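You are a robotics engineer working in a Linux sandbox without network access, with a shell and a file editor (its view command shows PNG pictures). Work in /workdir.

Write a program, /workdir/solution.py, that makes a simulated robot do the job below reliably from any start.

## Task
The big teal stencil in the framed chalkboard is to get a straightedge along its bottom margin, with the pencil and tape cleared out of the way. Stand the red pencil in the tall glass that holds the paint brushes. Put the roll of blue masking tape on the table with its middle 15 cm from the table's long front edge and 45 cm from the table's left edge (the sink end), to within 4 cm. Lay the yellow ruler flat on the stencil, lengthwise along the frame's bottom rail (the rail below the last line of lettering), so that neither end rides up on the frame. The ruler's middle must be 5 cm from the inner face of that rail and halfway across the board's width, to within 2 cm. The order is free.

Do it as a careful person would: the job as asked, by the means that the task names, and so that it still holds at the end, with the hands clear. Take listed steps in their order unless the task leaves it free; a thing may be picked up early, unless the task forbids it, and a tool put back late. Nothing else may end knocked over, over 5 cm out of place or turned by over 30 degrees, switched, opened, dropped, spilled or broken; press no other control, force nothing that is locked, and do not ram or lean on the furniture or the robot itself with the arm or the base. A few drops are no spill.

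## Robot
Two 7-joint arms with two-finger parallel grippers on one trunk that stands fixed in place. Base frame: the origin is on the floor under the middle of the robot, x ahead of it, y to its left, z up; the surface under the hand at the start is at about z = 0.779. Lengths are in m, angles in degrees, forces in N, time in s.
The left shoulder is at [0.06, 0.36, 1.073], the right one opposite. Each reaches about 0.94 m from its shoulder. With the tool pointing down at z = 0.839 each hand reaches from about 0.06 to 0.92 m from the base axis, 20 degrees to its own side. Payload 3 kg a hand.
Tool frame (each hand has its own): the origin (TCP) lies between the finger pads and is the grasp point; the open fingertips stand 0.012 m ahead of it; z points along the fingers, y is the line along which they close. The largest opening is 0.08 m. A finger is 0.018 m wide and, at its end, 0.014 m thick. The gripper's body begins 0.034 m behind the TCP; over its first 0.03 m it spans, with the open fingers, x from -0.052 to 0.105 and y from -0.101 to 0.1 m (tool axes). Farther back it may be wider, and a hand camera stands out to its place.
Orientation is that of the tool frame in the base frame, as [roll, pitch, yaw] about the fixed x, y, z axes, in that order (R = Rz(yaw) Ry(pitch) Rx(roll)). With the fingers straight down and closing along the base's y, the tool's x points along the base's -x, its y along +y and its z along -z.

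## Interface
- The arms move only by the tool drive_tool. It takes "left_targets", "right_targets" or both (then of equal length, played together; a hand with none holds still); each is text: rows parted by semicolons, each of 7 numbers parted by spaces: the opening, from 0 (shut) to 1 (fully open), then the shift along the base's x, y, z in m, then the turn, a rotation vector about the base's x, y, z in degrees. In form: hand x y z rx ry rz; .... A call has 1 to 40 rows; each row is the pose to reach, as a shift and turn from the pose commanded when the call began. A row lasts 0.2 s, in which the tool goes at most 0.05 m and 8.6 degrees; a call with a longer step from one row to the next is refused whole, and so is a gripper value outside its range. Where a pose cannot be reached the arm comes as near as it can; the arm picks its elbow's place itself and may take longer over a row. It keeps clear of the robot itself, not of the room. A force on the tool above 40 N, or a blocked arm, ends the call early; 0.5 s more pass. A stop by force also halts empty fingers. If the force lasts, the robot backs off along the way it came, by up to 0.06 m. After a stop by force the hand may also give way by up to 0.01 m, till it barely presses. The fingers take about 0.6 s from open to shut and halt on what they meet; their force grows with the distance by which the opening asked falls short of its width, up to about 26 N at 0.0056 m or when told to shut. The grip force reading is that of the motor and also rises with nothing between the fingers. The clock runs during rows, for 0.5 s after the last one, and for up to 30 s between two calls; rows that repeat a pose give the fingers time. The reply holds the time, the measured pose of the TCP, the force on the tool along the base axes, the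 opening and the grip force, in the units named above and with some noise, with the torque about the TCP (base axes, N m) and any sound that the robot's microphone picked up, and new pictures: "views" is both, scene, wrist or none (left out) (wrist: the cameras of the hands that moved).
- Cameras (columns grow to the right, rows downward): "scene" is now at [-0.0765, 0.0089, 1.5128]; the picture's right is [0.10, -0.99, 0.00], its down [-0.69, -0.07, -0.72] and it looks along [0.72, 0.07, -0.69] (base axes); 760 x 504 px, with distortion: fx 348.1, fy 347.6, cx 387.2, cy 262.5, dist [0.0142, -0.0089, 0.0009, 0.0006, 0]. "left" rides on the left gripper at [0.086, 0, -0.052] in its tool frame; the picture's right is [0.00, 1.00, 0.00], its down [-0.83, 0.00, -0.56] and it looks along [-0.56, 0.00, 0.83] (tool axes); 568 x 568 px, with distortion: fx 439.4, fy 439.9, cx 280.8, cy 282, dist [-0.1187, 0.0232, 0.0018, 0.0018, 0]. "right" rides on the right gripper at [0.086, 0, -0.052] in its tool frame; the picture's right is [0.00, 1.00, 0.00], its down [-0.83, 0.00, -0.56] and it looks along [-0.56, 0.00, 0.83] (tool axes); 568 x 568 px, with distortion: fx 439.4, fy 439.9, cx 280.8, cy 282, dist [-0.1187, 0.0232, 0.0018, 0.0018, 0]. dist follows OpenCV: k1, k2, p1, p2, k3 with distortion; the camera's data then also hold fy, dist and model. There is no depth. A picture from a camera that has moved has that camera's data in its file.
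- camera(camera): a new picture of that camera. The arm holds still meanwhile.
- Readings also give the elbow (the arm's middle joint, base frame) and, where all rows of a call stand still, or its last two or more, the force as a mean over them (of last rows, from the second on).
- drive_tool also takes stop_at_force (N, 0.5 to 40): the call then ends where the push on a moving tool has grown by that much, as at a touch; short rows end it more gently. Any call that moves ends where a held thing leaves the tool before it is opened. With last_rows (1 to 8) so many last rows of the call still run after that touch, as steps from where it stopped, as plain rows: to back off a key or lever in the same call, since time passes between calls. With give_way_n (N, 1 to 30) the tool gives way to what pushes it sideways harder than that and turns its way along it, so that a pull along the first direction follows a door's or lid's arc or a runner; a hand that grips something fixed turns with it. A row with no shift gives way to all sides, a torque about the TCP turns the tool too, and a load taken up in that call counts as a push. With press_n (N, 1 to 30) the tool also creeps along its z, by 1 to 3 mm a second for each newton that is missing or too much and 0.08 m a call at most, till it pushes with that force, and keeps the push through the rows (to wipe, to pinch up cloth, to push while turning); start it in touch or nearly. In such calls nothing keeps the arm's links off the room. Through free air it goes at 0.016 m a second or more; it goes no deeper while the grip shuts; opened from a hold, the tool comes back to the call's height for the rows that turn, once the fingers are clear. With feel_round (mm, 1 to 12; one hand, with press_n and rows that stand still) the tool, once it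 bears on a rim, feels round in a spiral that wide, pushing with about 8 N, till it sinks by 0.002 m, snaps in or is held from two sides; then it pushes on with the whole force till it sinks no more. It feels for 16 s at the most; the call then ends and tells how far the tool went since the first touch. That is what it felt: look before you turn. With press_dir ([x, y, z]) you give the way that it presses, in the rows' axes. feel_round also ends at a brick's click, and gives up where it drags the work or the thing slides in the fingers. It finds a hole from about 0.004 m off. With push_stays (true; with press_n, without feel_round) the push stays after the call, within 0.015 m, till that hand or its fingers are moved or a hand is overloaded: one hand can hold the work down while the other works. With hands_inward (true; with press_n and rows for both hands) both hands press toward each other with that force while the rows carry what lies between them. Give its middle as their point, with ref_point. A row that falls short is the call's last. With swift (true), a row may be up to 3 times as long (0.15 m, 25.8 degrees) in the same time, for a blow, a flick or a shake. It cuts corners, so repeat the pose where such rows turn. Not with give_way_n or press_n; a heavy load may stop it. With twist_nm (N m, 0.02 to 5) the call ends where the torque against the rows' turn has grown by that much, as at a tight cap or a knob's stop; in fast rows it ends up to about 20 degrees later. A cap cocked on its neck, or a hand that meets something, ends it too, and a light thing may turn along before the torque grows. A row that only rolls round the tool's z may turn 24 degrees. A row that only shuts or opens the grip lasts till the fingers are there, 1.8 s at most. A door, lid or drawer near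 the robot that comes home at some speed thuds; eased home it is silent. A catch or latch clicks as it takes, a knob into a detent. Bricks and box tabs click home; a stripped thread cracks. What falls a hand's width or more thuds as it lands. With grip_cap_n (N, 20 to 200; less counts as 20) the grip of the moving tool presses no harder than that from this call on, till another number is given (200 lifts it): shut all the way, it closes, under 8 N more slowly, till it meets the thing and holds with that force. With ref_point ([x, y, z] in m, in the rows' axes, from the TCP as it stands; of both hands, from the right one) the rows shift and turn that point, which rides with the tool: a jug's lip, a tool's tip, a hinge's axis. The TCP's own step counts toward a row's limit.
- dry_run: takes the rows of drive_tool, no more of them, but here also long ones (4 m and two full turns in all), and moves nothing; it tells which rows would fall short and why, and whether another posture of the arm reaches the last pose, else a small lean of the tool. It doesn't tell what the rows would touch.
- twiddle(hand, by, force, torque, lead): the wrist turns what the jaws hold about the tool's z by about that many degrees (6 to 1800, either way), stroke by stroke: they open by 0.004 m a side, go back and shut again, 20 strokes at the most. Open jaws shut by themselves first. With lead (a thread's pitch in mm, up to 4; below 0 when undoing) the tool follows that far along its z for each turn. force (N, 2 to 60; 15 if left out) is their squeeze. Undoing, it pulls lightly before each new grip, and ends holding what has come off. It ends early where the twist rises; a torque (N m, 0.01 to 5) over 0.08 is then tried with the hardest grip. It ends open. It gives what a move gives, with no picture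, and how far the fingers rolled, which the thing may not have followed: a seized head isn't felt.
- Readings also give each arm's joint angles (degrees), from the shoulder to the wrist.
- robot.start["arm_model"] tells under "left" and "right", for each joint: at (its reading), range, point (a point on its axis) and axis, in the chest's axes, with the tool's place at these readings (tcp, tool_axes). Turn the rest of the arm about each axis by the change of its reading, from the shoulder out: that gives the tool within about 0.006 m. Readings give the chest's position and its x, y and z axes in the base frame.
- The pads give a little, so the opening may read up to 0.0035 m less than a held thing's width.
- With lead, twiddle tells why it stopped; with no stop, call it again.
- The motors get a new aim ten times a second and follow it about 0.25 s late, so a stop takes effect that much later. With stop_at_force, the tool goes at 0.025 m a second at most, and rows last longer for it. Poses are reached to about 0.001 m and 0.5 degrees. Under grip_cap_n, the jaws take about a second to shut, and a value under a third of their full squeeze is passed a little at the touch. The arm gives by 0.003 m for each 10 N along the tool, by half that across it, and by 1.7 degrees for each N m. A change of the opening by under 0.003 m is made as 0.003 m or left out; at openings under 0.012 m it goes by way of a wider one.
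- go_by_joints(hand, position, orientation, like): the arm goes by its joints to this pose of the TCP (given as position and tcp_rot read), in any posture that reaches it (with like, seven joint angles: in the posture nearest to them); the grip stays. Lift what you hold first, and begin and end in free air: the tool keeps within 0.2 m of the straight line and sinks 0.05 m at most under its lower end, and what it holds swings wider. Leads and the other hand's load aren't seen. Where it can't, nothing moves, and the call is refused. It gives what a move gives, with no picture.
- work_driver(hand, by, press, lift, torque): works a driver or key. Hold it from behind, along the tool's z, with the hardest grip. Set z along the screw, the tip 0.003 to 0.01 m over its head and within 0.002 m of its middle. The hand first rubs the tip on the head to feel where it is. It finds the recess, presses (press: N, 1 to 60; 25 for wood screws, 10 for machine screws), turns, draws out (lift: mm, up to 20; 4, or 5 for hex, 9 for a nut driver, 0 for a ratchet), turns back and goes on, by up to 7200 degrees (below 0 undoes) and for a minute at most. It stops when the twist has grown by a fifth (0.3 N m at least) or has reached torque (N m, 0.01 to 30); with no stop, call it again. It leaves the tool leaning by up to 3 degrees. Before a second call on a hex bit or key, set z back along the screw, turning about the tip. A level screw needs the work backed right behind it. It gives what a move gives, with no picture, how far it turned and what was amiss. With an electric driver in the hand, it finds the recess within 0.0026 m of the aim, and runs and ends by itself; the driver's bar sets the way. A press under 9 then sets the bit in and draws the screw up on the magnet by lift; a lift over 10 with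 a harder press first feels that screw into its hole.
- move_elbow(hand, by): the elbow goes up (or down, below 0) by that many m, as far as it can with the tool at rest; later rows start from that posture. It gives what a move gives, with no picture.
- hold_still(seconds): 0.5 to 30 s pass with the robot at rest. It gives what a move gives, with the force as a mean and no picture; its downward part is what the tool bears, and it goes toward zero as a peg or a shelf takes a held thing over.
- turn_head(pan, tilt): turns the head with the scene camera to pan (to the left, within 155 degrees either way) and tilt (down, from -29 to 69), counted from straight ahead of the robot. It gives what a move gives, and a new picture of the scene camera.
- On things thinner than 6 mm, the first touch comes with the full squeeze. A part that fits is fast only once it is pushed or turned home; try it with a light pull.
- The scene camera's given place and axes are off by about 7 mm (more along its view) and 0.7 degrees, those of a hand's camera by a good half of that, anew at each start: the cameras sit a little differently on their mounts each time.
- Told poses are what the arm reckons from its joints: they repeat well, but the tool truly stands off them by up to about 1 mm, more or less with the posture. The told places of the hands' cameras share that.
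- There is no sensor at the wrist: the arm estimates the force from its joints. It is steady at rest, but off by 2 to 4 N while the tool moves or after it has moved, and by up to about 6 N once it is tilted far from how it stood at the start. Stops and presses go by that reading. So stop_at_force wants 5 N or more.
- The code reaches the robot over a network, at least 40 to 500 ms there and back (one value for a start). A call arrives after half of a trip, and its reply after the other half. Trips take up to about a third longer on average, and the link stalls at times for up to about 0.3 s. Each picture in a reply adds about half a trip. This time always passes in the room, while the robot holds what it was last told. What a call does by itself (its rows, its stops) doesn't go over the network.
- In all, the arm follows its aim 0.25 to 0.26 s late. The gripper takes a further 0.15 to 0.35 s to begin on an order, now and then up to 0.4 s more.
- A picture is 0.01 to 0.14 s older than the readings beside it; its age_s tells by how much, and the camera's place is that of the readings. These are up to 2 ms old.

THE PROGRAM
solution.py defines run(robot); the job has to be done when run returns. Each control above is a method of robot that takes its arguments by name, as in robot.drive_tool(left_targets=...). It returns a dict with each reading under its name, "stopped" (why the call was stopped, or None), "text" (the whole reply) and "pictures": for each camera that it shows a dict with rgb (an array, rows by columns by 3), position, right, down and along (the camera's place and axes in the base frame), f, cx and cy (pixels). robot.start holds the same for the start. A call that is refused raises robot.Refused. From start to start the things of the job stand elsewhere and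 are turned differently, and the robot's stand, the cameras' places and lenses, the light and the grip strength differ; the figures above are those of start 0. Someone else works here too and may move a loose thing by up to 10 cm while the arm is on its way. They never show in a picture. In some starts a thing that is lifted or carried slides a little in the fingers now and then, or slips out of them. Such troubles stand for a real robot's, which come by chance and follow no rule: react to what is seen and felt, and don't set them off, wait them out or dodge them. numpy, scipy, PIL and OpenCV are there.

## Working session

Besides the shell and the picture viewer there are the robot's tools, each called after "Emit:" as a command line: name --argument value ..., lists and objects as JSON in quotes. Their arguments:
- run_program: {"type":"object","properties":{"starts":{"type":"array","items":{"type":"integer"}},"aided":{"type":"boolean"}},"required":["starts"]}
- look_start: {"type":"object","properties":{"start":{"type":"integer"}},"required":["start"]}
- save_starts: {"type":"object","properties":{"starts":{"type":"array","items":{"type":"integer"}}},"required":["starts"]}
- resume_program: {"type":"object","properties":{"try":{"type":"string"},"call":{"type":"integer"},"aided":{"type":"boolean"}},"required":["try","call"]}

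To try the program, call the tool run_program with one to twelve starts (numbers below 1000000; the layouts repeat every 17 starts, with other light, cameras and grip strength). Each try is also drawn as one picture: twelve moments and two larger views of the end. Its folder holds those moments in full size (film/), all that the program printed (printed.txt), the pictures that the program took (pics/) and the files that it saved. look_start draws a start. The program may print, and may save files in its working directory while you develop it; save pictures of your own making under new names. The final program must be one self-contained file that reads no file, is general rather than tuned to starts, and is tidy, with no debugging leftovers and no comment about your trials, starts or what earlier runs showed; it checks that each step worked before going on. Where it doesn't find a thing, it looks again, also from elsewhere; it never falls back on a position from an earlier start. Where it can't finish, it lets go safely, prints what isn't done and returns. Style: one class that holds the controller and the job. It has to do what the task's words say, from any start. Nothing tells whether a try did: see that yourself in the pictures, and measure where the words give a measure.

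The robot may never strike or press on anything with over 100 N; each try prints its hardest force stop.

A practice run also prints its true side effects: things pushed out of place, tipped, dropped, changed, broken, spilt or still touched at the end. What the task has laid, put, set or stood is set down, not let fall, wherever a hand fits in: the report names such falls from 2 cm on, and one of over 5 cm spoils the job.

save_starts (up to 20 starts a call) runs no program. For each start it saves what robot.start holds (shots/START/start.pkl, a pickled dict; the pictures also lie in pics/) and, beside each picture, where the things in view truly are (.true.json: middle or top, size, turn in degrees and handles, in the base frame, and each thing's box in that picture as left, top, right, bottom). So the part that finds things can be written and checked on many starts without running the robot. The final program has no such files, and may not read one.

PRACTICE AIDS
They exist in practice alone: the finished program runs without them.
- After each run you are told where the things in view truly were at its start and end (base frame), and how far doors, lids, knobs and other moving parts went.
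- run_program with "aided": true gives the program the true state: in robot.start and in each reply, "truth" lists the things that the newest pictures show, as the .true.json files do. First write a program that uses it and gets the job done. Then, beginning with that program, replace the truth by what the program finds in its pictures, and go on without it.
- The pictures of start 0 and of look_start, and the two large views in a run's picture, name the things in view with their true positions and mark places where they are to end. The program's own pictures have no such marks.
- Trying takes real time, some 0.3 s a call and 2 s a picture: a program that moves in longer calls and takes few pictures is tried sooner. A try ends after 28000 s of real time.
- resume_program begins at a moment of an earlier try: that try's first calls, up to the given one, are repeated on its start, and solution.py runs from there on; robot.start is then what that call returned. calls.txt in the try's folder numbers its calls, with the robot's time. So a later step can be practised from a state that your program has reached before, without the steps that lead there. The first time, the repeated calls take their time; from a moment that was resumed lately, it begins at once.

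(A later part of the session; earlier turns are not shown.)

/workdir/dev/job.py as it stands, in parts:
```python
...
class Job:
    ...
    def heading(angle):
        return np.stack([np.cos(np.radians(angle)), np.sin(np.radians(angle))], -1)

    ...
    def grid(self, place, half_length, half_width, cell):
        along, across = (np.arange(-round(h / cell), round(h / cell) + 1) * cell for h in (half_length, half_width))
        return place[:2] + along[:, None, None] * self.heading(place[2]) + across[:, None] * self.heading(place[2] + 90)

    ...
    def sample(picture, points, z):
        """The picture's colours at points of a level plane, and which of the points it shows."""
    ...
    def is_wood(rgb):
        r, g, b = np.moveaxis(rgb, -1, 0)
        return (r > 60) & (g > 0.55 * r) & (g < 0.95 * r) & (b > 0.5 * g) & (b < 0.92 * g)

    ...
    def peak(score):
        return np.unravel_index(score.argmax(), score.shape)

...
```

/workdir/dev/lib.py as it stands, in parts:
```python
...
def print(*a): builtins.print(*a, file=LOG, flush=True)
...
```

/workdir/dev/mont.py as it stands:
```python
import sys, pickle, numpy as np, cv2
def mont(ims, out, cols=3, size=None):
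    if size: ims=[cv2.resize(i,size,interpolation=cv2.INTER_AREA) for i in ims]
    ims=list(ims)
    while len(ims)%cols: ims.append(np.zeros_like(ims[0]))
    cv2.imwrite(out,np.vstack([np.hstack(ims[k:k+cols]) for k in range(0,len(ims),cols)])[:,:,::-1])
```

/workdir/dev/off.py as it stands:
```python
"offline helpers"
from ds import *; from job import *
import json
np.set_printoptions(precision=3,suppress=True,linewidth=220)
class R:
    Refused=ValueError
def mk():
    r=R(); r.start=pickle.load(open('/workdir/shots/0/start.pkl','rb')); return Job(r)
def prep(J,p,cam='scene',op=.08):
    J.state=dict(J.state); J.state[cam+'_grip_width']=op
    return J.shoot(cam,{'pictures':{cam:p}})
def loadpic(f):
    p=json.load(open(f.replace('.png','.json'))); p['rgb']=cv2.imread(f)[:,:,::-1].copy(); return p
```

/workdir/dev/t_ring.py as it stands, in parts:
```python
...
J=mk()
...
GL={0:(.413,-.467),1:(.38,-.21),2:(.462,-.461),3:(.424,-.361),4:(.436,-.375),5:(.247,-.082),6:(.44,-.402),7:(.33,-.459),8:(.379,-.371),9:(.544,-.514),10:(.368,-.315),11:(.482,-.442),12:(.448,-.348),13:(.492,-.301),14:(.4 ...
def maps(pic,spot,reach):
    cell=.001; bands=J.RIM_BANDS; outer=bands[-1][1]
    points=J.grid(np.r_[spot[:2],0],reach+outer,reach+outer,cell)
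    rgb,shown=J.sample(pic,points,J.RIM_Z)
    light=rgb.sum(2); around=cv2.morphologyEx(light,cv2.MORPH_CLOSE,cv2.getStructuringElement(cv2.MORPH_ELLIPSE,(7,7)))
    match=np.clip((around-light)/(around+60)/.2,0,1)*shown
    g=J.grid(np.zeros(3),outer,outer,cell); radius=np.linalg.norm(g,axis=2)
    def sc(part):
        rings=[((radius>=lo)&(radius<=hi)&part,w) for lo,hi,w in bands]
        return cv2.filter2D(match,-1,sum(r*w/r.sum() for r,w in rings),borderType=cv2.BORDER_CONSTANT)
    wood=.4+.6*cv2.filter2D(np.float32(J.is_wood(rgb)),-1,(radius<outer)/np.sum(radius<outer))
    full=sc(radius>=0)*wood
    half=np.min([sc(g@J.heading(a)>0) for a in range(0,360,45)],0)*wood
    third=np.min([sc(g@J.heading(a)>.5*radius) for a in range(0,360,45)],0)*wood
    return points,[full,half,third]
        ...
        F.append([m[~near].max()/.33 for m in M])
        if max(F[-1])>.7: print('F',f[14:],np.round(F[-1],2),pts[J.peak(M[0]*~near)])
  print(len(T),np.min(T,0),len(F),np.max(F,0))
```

```bash
cd /workdir/dev; sed -i 's/^    full=sc(radius>=0)\*wood/    full=np.min([sc(g@J.heading(a)>.5*radius) for a in range(0,360,45)],0)*(.5+.5*wood)/; s/^    half=.*/    half=np.min([sc(g@J.heading(a)>.5*radius) for a in range(0,360,60)],0)/; s/^    third=.*/    third=np.min([sc(g@J.heading(a)>.5*radius) for a in range(0,360,45)],0)/; s/max(F\[-1\])>.7/max(F[-1])>.35/' t_ring.py; python t_ring.py | grep -v '^T 00[45]_start[0127]'
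```

```text
F 009_start0/pics/008_right.png [0.41 0.7  0.55] [ 0.691 -0.254]
F 009_start0/pics/014_right.png [0.28 0.59 0.4 ] [0.643 0.023]
F 009_start0/pics/017_right.png [0.4  0.78 0.57] [ 0.719 -0.093]
F 009_start0/pics/023_left.png [0.45 0.71 0.64] [ 0.687 -0.035]
F 009_start0/pics/029_left.png [0.36 0.59 0.51] [ 0.64  -0.176]
F 009_start0/pics/035_left.png [0.48 0.77 0.61] [ 0.75 -0.19]
F 009_start0/pics/040_left.png [0.34 0.55 0.48] [0.641 0.08 ]
F 009_start0/pics/050_left.png [0.26 0.52 0.37] [ 0.595 -0.028]
F 009_start0/pics/055_right.png [0.32 0.42 0.38] [ 0.797 -0.351]
T 009_start0/pics/059_right.png [1.6  1.49 1.69] 0.007
F 009_start0/pics/067_left.png [0.34 0.46 0.46] [0.697 0.016]
F 009_start0/pics/072_left.png [0.29 0.62 0.42] [ 0.67  -0.048]
T 009_start0/pics/100_right.png [1.63 1.55 1.71] 0.003
F 009_start0/pics/106_right.png [0.34 0.71 0.48] [0.763 0.   ]
F 009_start0/pics/110_right.png [0.32 0.66 0.46] [ 0.685 -0.013]
T 009_start0/pics/126_right.png [1.73 1.6  1.81] 0.001
T 009_start0/pics/137_right.png [1.23 1.19 1.3 ] 0.002
F 009_start0/pics/137_right.png [0.25 0.43 0.34] [ 0.619 -0.402]
F 009_start0/pics/142_left.png [0.23 0.54 0.32] [ 0.594 -0.028]
F 009_start0/pics/151_left.png [0.22 0.51 0.32] [ 0.594 -0.028]
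F 009_start0/pics/160_left.png [0.23 0.56 0.33] [ 0.594 -0.028]
F 009_start0/pics/169_left.png [0.22 0.54 0.32] [ 0.622 -0.108]
F 009_start0/pics/178_left.png [0.24 0.54 0.34] [ 0.594 -0.028]
F 009_start0/pics/202_left.png [0.31 0.65 0.44] [0.704 0.034]
T 009_start0/pics/210_right.png [1.25 1.18 1.32] 0.004
F 009_start0/pics/217_left.png [0.31 0.71 0.44] [ 0.71  -0.002]
F 009_start1/pics/007_right.png [0.38 0.75 0.53] [ 0.61  -0.033]
F 009_start1/pics/012_right.png [0.39 0.57 0.55] [0.579 0.027]
F 009_start1/pics/015_right.png [0.36 0.82 0.5 ] [ 0.606 -0.088]
F 009_start1/pics/020_left.png [0.49 0.73 0.69] [ 0.608 -0.022]
F 009_start1/pics/025_left.png [0.42 0.64 0.59] [0.579 0.005]
F 009_start1/pics/029_left.png [0.43 0.8  0.61] [ 0.596 -0.023]
F 009_start1/pics/034_left.png [0.32 0.5  0.45] [0.597 0.083]
F 009_start1/pics/067_left.png [0.31 0.61 0.44] [ 0.656 -0.036]
F 009_start1/pics/071_left.png [0.46 0.78 0.66] [0.592 0.057]
F 009_start1/pics/117_right.png [0.5  0.87 0.71] [0.614 0.017]
F 009_start1/pics/121_right.png [0.43 0.79 0.61] [ 0.615 -0.011]
F 009_start1/pics/150_left.png [0.33 0.36 0.34] [0.814 0.514]
F 009_start1/pics/167_right.png [0.51 0.73 0.73] [ 0.59  -0.007]
F 009_start1/pics/195_left.png [0.37 0.38 0.38] [0.815 0.514]
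F 009_start1/pics/211_right.png [0.57 0.81 0.81] [ 0.589 -0.007]
F 009_start1/pics/225_left.png [0.37 0.38 0.38] [0.814 0.514]
F 009_start1/pics/241_right.png [0.5  0.71 0.71] [ 0.589 -0.006]
F 009_start1/pics/256_left.png [0.37 0.38 0.38] [0.814 0.515]
F 009_start1/pics/271_right.png [0.52 0.74 0.74] [ 0.589 -0.008]
F 009_start1/pics/285_left.png [0.34 0.36 0.35] [0.814 0.515]
F 009_start1/pics/301_right.png [0.51 0.72 0.72] [ 0.59  -0.006]
F 009_start1/pics/331_right.png [0.49 0.73 0.7 ] [ 0.589 -0.008]
F 009_start5/pics/007_right.png [0.37 0.79 0.5 ] [ 0.617 -0.248]
F 009_start5/pics/012_right.png [0.47 0.66 0.66] [0.584 0.02 ]
F 009_start5/pics/015_right.png [0.37 0.77 0.53] [ 0.61  -0.093]
F 009_start5/pics/020_left.png [0.33 0.67 0.48] [ 0.687 -0.028]
F 009_start5/pics/025_left.png [0.4  0.8  0.57] [0.582 0.006]
F 009_start5/pics/029_left.png [0.49 0.75 0.7 ] [ 0.603 -0.023]
F 009_start5/pics/034_left.png [0.3  0.46 0.43] [ 0.663 -0.125]
F 009_start5/pics/044_left.png [0.28 0.57 0.4 ] [0.543 0.052]
T 009_start5/pics/049_right.png [1.24 1.32 1.32] 0.007
F 009_start5/pics/049_right.png [0.13 0.42 0.18] [ 0.256 -0.113]
F 009_start5/pics/056_left.png [0.26 0.6  0.37] [ 0.661 -0.037]
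F 009_start5/pics/061_left.png [0.46 0.8  0.66] [ 0.588 -0.031]
T 009_start5/pics/090_right.png [0.99 1.05 1.05] 0.001
F 009_start5/pics/096_right.png [0.32 0.71 0.46] [ 0.657 -0.003]
F 009_start5/pics/099_right.png [0.49 0.78 0.7 ] [ 0.614 -0.015]
T 009_start5/pics/117_right.png [1.62 1.79 1.71] 0.001
T 009_start5/pics/128_right.png [0.92 0.98 0.98] 0.001
F 009_start5/pics/133_left.png [0.35 0.49 0.49] [0.571 0.143]
F 009_start5/pics/157_left.png [0.3  0.6  0.42] [ 0.575 -0.114]
T 009_start5/pics/165_right.png [0.92 0.98 0.98] 0.001
F 009_start5/pics/170_left.png [0.33 0.62 0.46] [ 0.575 -0.114]
F 009_start7/pics/008_right.png [0.38 0.72 0.52] [ 0.635 -0.303]
F 009_start7/pics/013_right.png [0.5  0.77 0.7 ] [ 0.634 -0.022]
F 009_start7/pics/016_right.png [0.37 0.73 0.51] [ 0.665 -0.136]
F 009_start7/pics/022_left.png [0.47 0.83 0.66] [0.638 0.005]
F 009_start7/pics/028_left.png [0.34 0.53 0.48] [ 0.589 -0.222]
F 009_start7/pics/034_left.png [0.33 0.6  0.46] [0.644 0.046]
F 009_start7/pics/039_left.png [0.35 0.58 0.5 ] [ 0.682 -0.127]
F 009_start7/pics/049_left.png [0.24 0.47 0.35] [ 0.564 -0.152]
T 009_start7/pics/055_right.png [1.66 1.5  1.75] 0.012
F 009_start7/pics/055_right.png [0.26 0.3  0.35] [ 0.555 -0.429]
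F 009_start7/pics/063_left.png [0.32 0.51 0.44] [ 0.646 -0.032]
F 009_start7/pics/068_left.png [0.47 0.8  0.66] [0.64  0.006]
T 009_start7/pics/096_right.png [1.57 1.4  1.64] 0.002
F 009_start7/pics/102_right.png [0.35 0.71 0.49] [ 0.708 -0.047]
F 009_start7/pics/106_right.png [0.4  0.68 0.58] [ 0.631 -0.066]
T 009_start7/pics/127_right.png [1.66 1.56 1.76] 0.001
T 009_start7/pics/138_right.png [1.71 1.57 1.79] 0.001
F 009_start7/pics/143_left.png [0.28 0.62 0.4 ] [ 0.559 -0.155]
F 009_start7/pics/160_left.png [0.25 0.67 0.36] [ 0.571 -0.069]
F 009_start7/pics/184_left.png [0.31 0.7  0.44] [ 0.658 -0.052]
T 009_start7/pics/192_right.png [1.61 1.48 1.69] 0.001
F 009_start7/pics/198_left.png [0.3  0.67 0.42] [ 0.659 -0.051]
F 004_start0/pics/005_left.png [0.35 0.5  0.5 ] [0.676 0.101]
F 004_start0/pics/083_left.png [0.13 0.47 0.19] [ 0.536 -0.091]
F 004_start0/pics/089_left.png [0.16 0.49 0.23] [ 0.537 -0.172]
F 004_start0/pics/111_left.png [0.26 0.43 0.37] [0.723 0.047]
F 005_start1/pics/005_left.png [0.33 0.54 0.47] [ 0.628 -0.079]
F 005_start1/pics/030_right.png [0.27 0.41 0.38] [ 0.493 -0.134]
F 005_start1/pics/032_right.png [0.2  0.5  0.29] [ 0.509 -0.228]
F 005_start1/pics/083_right.png [0.15 0.38 0.21] [ 0.51  -0.203]
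F 005_start1/pics/115_left.png [0.4  0.57 0.57] [0.566 0.079]
F 005_start2/pics/005_left.png [0.3  0.55 0.43] [ 0.624 -0.083]
F 005_start2/pics/030_right.png [0.24 0.4  0.32] [ 0.553 -0.397]
F 005_start2/pics/112_left.png [0.4  0.6  0.57] [0.562 0.072]
F 005_start5/pics/005_left.png [0.33 0.47 0.47] [0.528 0.099]
T 005_start5/pics/030_right.png [1.08 1.37 1.15] 0.049
T 005_start5/pics/032_right.png [1.12 1.19 1.19] 0.039
T 005_start5/pics/099_right.png [0.79 0.87 0.87] 0.042
F 005_start5/pics/103_left.png [0.27 0.54 0.39] [0.489 0.112]
F 005_start5/pics/125_left.png [0.43 0.61 0.61] [0.562 0.08 ]
F 005_start7/pics/005_left.png [0.31 0.58 0.44] [ 0.673 -0.131]
F 005_start7/pics/030_right.png [0.26 0.5  0.36] [ 0.541 -0.43 ]
F 005_start7/pics/090_left.png [0.12 0.44 0.17] [ 0.472 -0.056]
F 005_start7/pics/096_left.png [0.25 0.47 0.35] [ 0.544 -0.104]
F 005_start7/pics/118_left.png [0.37 0.53 0.53] [0.613 0.024]
F 005_start9/pics/005_left.png [0.33 0.56 0.46] [ 0.634 -0.068]
T 005_start9/pics/030_right.png [2.25 2.3  2.3 ] 0.05
F 005_start9/pics/030_right.png [0.17 0.35 0.22] [ 0.649 -0.448]
T 005_start9/pics/032_right.png [1.61 1.66 1.65] 0.038
T 005_start9/pics/087_right.png [1.69 1.74 1.74] 0.04
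F 005_start9/pics/091_left.png [0.3  0.55 0.43] [ 0.657 -0.075]
F 005_start9/pics/113_left.png [0.36 0.53 0.51] [0.664 0.022]
F 005_start10/pics/005_left.png [0.31 0.61 0.45] [ 0.719 -0.124]
F 005_start10/pics/100_left.png [0.27 0.4  0.38] [ 0.621 -0.021]
F 005_start10/pics/122_left.png [0.29 0.52 0.42] [ 0.72  -0.125]
34 [0.792 0.873 0.873] 178 [0.566 0.866 0.807]
```

```bash
cd /workdir/dev; python -c "
from mont import *
ims=[cv2.imread(f'../shots/{k}/pics/000_scene.png')[80:300,120:450,::-1] for k in range(16)]
mont(ims,'/tmp/m.png',4)
"; cat > t_head.py <<'E'
from t_ring import *
import glob
def head_score(pic,spot,reach):
    cell=.001; bands=J.RIM_BANDS; outer=bands[-1][1]
    points=J.grid(np.r_[spot[:2],0],reach+outer,reach+outer,cell)
    rgb,shown=J.sample(pic,points,J.RIM_Z)
    light=rgb.sum(2); around=cv2.morphologyEx(light,cv2.MORPH_CLOSE,cv2.getStructuringElement(cv2.MORPH_ELLIPSE,(7,7)))
    match=np.clip((around-light)/(around+60)/.2,0,1)*shown
    g=J.grid(np.zeros(3),outer,outer,cell); radius=np.linalg.norm(g,axis=2)
    def sc(part):
        rings=[((radius>=lo)&(radius<=hi)&part,w) for lo,hi,w in bands]
        return cv2.filter2D(match,-1,sum(r*w/r.sum() for r,w in rings),borderType=cv2.BORDER_CONSTANT)
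    frac=cv2.filter2D(np.float32(J.is_wood(rgb)),-1,(radius<outer)/np.sum(radius<outer))
    third=np.min([sc(g@J.heading(a)>.5*radius) for a in range(0,360,45)],0)
    return points,[sc(radius>=0)*(.4+.6*frac), third*np.clip(frac/.6,.3,1)]
fs=[(k,f'/workdir/shots/{k}/pics/000_scene.png') for k in range(17)]+[(int(f.split('start')[1].split('/')[0]),f) for f in sorted(glob.glob('/workdir/runs/009*/pics/0[0-6]?_scene.png')) if '000_' not in f]
for k,f in fs:
    p=loadpic(f); pic=prep(J,p); g=np.array(GL[k])
    pts,M=head_score(pic,np.array([.55,0]),.7); near=np.linalg.norm(pts-g,axis=2)<.035
    out=[]
    for m in M:
        t=m[near].max(); mx=(m==ndimage.maximum_filter(m,61))&~near&(m>t)&(pts[...,0]>.2)&(pts[...,0]<1)
        out.append(f'true {t/.33:.2f} rank {mx.sum()} best other {m[~near].max()/.33:.2f}')
    print(f[9:],*out,sep=' | ')
E
python t_head.py
```

```text
shots/0/pics/000_scene.png | true 0.75 rank 1 best other 0.76 | true 0.16 rank 0 best other 0.11
shots/1/pics/000_scene.png | true 0.46 rank 6 best other 0.78 | true 0.09 rank 2 best other 0.13
shots/2/pics/000_scene.png | true 0.61 rank 4 best other 0.97 | true 0.06 rank 4 best other 0.16
shots/3/pics/000_scene.png | true 0.46 rank 4 best other 0.75 | true 0.09 rank 0 best other 0.07
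shots/4/pics/000_scene.png | true 0.58 rank 2 best other 0.74 | true 0.05 rank 4 best other 0.17
shots/5/pics/000_scene.png | true 1.15 rank 0 best other 0.80 | true 0.33 rank 0 best other 0.09
shots/6/pics/000_scene.png | true 0.95 rank 0 best other 0.87 | true 0.52 rank 0 best other 0.08
shots/7/pics/000_scene.png | true 0.94 rank 0 best other 0.77 | true 0.26 rank 0 best other 0.09
shots/8/pics/000_scene.png | true 0.98 rank 0 best other 0.92 | true 0.25 rank 0 best other 0.10
shots/9/pics/000_scene.png | true 0.29 rank 19 best other 0.79 | true 0.04 rank 4 best other 0.06
shots/10/pics/000_scene.png | true 1.02 rank 0 best other 0.86 | true 0.29 rank 0 best other 0.16
shots/11/pics/000_scene.png | true 0.39 rank 17 best other 0.88 | true 0.21 rank 0 best other 0.11
shots/12/pics/000_scene.png | true 0.62 rank 2 best other 0.75 | true 0.14 rank 0 best other 0.13
shots/13/pics/000_scene.png | true 0.38 rank 10 best other 0.80 | true 0.14 rank 0 best other 0.08
shots/14/pics/000_scene.png | true 0.63 rank 1 best other 0.70 | true 0.05 rank 3 best other 0.07
shots/15/pics/000_scene.png | true 1.49 rank 0 best other 0.97 | true 1.17 rank 0 best other 0.09
shots/16/pics/000_scene.png | true 0.49 rank 3 best other 0.77 | true 0.03 rank 7 best other 0.08
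runs/009_start0/pics/004_scene.png | true 0.68 rank 1 best other 0.76 | true 0.13 rank 0 best other 0.07
runs/009_start0/pics/046_scene.png | true 0.66 rank 1 best other 0.78 | true 0.11 rank 0 best other 0.07
runs/009_start0/pics/052_scene.png | true 0.69 rank 1 best other 0.77 | true 0.15 rank 0 best other 0.06
runs/009_start1/pics/004_scene.png | true 0.40 rank 11 best other 0.83 | true 0.03 rank 22 best other 0.12
runs/009_start1/pics/040_scene.png | true 0.42 rank 10 best other 0.81 | true 0.04 rank 9 best other 0.12
runs/009_start1/pics/046_scene.png | true 0.42 rank 10 best other 0.82 | true 0.05 rank 6 best other 0.12
runs/009_start5/pics/004_scene.png | true 1.11 rank 0 best other 0.83 | true 0.28 rank 0 best other 0.08
runs/009_start5/pics/040_scene.png | true 1.10 rank 0 best other 0.87 | true 0.34 rank 0 best other 0.09
runs/009_start5/pics/046_scene.png | true 1.10 rank 0 best other 0.88 | true 0.29 rank 0 best other 0.11
runs/009_start7/pics/004_scene.png | true 0.92 rank 0 best other 0.76 | true 0.33 rank 0 best other 0.07
runs/009_start7/pics/045_scene.png | true 0.93 rank 0 best other 0.74 | true 0.33 rank 0 best other 0.10
runs/009_start7/pics/052_scene.png | true 0.92 rank 0 best other 0.74 | true 0.35 rank 0 best other 0.08
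```

View /tmp/m.png

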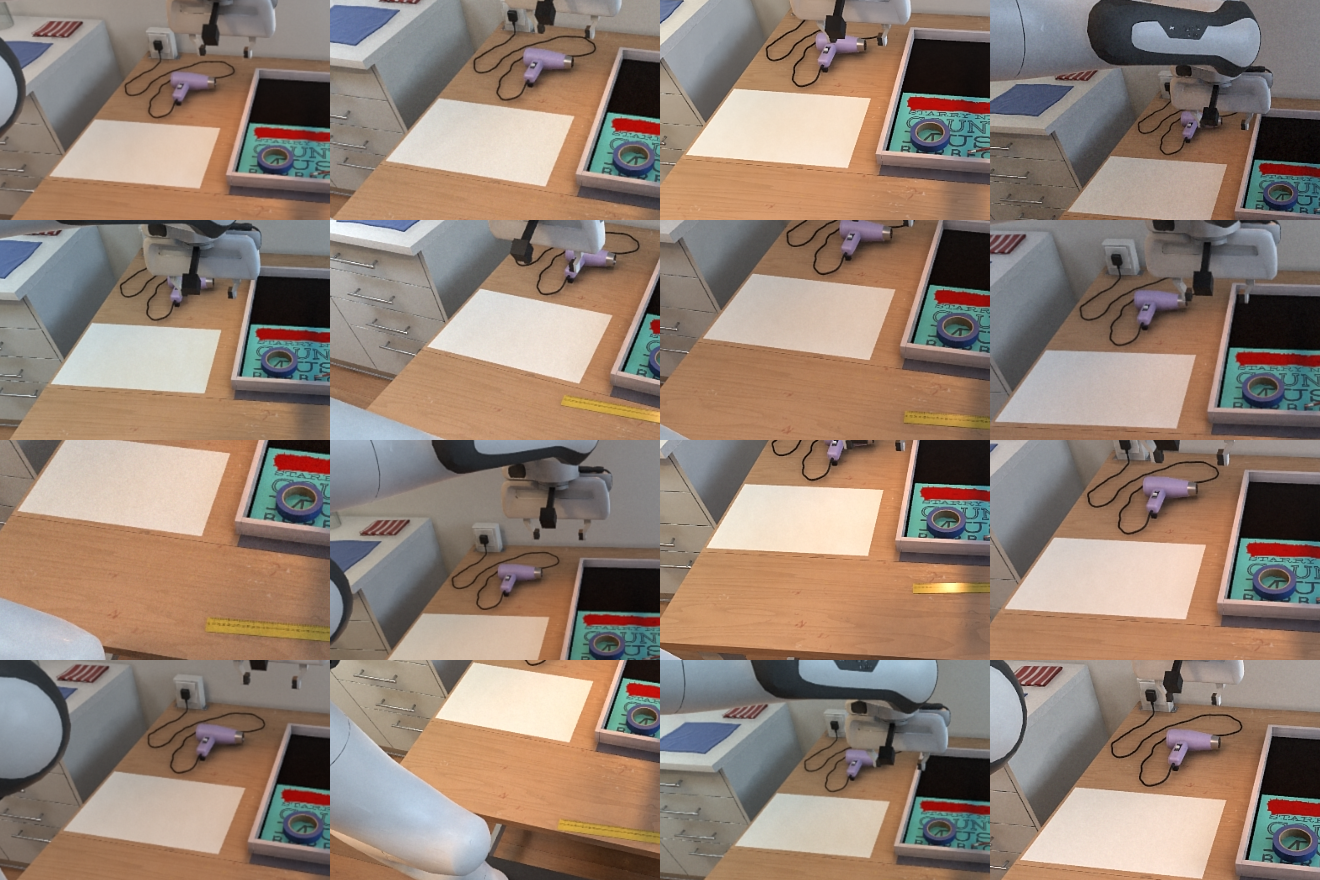

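```bash
cd /workdir/dev; cat > t_head2.py <<'E'
from t_ring import *
import glob
def sc(pic,points,zs,k,box,cap,wood):
    score=1
    for z in zs:
        rgb=J.sample(pic,points,z)[0]
        light=rgb.sum(2); around=cv2.morphologyEx(light,cv2.MORPH_CLOSE,np.ones((1,k)))
        score=np.minimum(score,cv2.blur(np.minimum((around-light)/(around+60),cap),box))
    if wood:
        score=score*cv2.blur(np.float32(J.is_wood(J.sample(pic,points,J.TABLE_Z)[0])),(45,45))
    return score
fs=[(k,f'/workdir/shots/{k}/pics/000_scene.png') for k in range(17)]+[(int(f.split('start')[1].split('/')[0]),f) for f in sorted(glob.glob('/workdir/runs/009*/pics/04?_scene.png')) if '000_' not in f]
Z=J.TABLE_Z
for k,f in fs:
    p=loadpic(f); pic=prep(J,p); g=np.array(GL[k])
    pts=J.grid(np.array([.6,0,0]),.42,.75,.002); near=np.linalg.norm(pts-g,axis=2)<.08
    out=[]
    for a in [(Z+np.arange(.03,.2,.04),9,(25,11),.3,0),(Z+np.arange(.03,.2,.04),9,(25,11),.3,1),(Z+np.arange(.03,.2,.02),9,(25,5),.2,1)]:
        m=sc(pic,pts,*a)
        t=m[near].max(); mx=(m==ndimage.maximum_filter(m,61))&~near&(m>t)
        out.append(f'true {t:.3f} rank {mx.sum()} other {m[~near].max():.3f} err {np.linalg.norm(pts[J.peak(m*near)]-g):.3f}')
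    print(f[9:24],*out,sep=' | ')
E
python t_head2.py
```

```text
shots/0/pics/00 | true 0.055 rank 2 other 0.066 err 0.005 | true 0.053 rank 0 other 0.038 err 0.005 | true 0.040 rank 0 other 0.034 err 0.019
shots/1/pics/00 | true 0.102 rank 0 other 0.077 err 0.015 | true 0.099 rank 0 other 0.062 err 0.015 | true 0.084 rank 0 other 0.051 err 0.011
shots/2/pics/00 | true 0.107 rank 0 other 0.088 err 0.072 | true 0.100 rank 0 other 0.078 err 0.032 | true 0.082 rank 0 other 0.065 err 0.027
shots/3/pics/00 | true 0.131 rank 0 other 0.089 err 0.056 | true 0.116 rank 0 other 0.075 err 0.054 | true 0.089 rank 0 other 0.060 err 0.021
shots/4/pics/00 | true 0.055 rank 3 other 0.070 err 0.072 | true 0.047 rank 0 other 0.044 err 0.041 | true 0.045 rank 0 other 0.038 err 0.068
shots/5/pics/00 | true 0.151 rank 0 other 0.071 err 0.031 | true 0.140 rank 0 other 0.031 err 0.031 | true 0.105 rank 0 other 0.025 err 0.026
shots/6/pics/00 | true 0.126 rank 0 other 0.093 err 0.049 | true 0.117 rank 0 other 0.080 err 0.049 | true 0.100 rank 0 other 0.061 err 0.042
shots/7/pics/00 | true 0.130 rank 0 other 0.088 err 0.028 | true 0.124 rank 0 other 0.072 err 0.026 | true 0.095 rank 0 other 0.055 err 0.017
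shots/8/pics/00 | true 0.129 rank 0 other 0.091 err 0.035 | true 0.124 rank 0 other 0.079 err 0.032 | true 0.095 rank 0 other 0.062 err 0.023
shots/9/pics/00 | true 0.074 rank 0 other 0.067 err 0.010 | true 0.072 rank 0 other 0.043 err 0.010 | true 0.051 rank 0 other 0.038 err 0.019
shots/10/pics/0 | true 0.134 rank 0 other 0.110 err 0.053 | true 0.126 rank 0 other 0.100 err 0.053 | true 0.095 rank 0 other 0.078 err 0.050
shots/11/pics/0 | true 0.125 rank 0 other 0.076 err 0.028 | true 0.121 rank 0 other 0.065 err 0.028 | true 0.097 rank 0 other 0.057 err 0.023
shots/12/pics/0 | true 0.063 rank 2 other 0.065 err 0.034 | true 0.060 rank 0 other 0.037 err 0.034 | true 0.062 rank 0 other 0.035 err 0.010
shots/13/pics/0 | true 0.054 rank 5 other 0.067 err 0.049 | true 0.053 rank 1 other 0.059 err 0.049 | true 0.040 rank 0 other 0.038 err 0.026
shots/14/pics/0 | true 0.054 rank 1 other 0.066 err 0.022 | true 0.053 rank 0 other 0.034 err 0.022 | true 0.042 rank 0 other 0.031 err 0.027
shots/15/pics/0 | true 0.118 rank 0 other 0.068 err 0.018 | true 0.114 rank 0 other 0.058 err 0.018 | true 0.087 rank 0 other 0.044 err 0.017
shots/16/pics/0 | true 0.095 rank 0 other 0.089 err 0.067 | true 0.093 rank 0 other 0.086 err 0.067 | true 0.080 rank 0 other 0.073 err 0.050
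runs/009_start0 | true 0.043 rank 3 other 0.066 err 0.012 | true 0.043 rank 0 other 0.032 err 0.012 | true 0.032 rank 0 other 0.031 err 0.018
runs/009_start1 | true 0.092 rank 0 other 0.066 err 0.050 | true 0.090 rank 0 other 0.052 err 0.017 | true 0.078 rank 0 other 0.052 err 0.008
runs/009_start1 | true 0.091 rank 0 other 0.066 err 0.017 | true 0.089 rank 0 other 0.054 err 0.017 | true 0.075 rank 0 other 0.052 err 0.011
runs/009_start5 | true 0.147 rank 0 other 0.065 err 0.038 | true 0.135 rank 0 other 0.044 err 0.030 | true 0.103 rank 0 other 0.034 err 0.021
runs/009_start5 | true 0.146 rank 0 other 0.066 err 0.038 | true 0.135 rank 0 other 0.044 err 0.030 | true 0.103 rank 0 other 0.033 err 0.025
runs/009_start7 | true 0.120 rank 0 other 0.092 err 0.022 | true 0.116 rank 0 other 0.077 err 0.021 | true 0.094 rank 0 other 0.052 err 0.015
```

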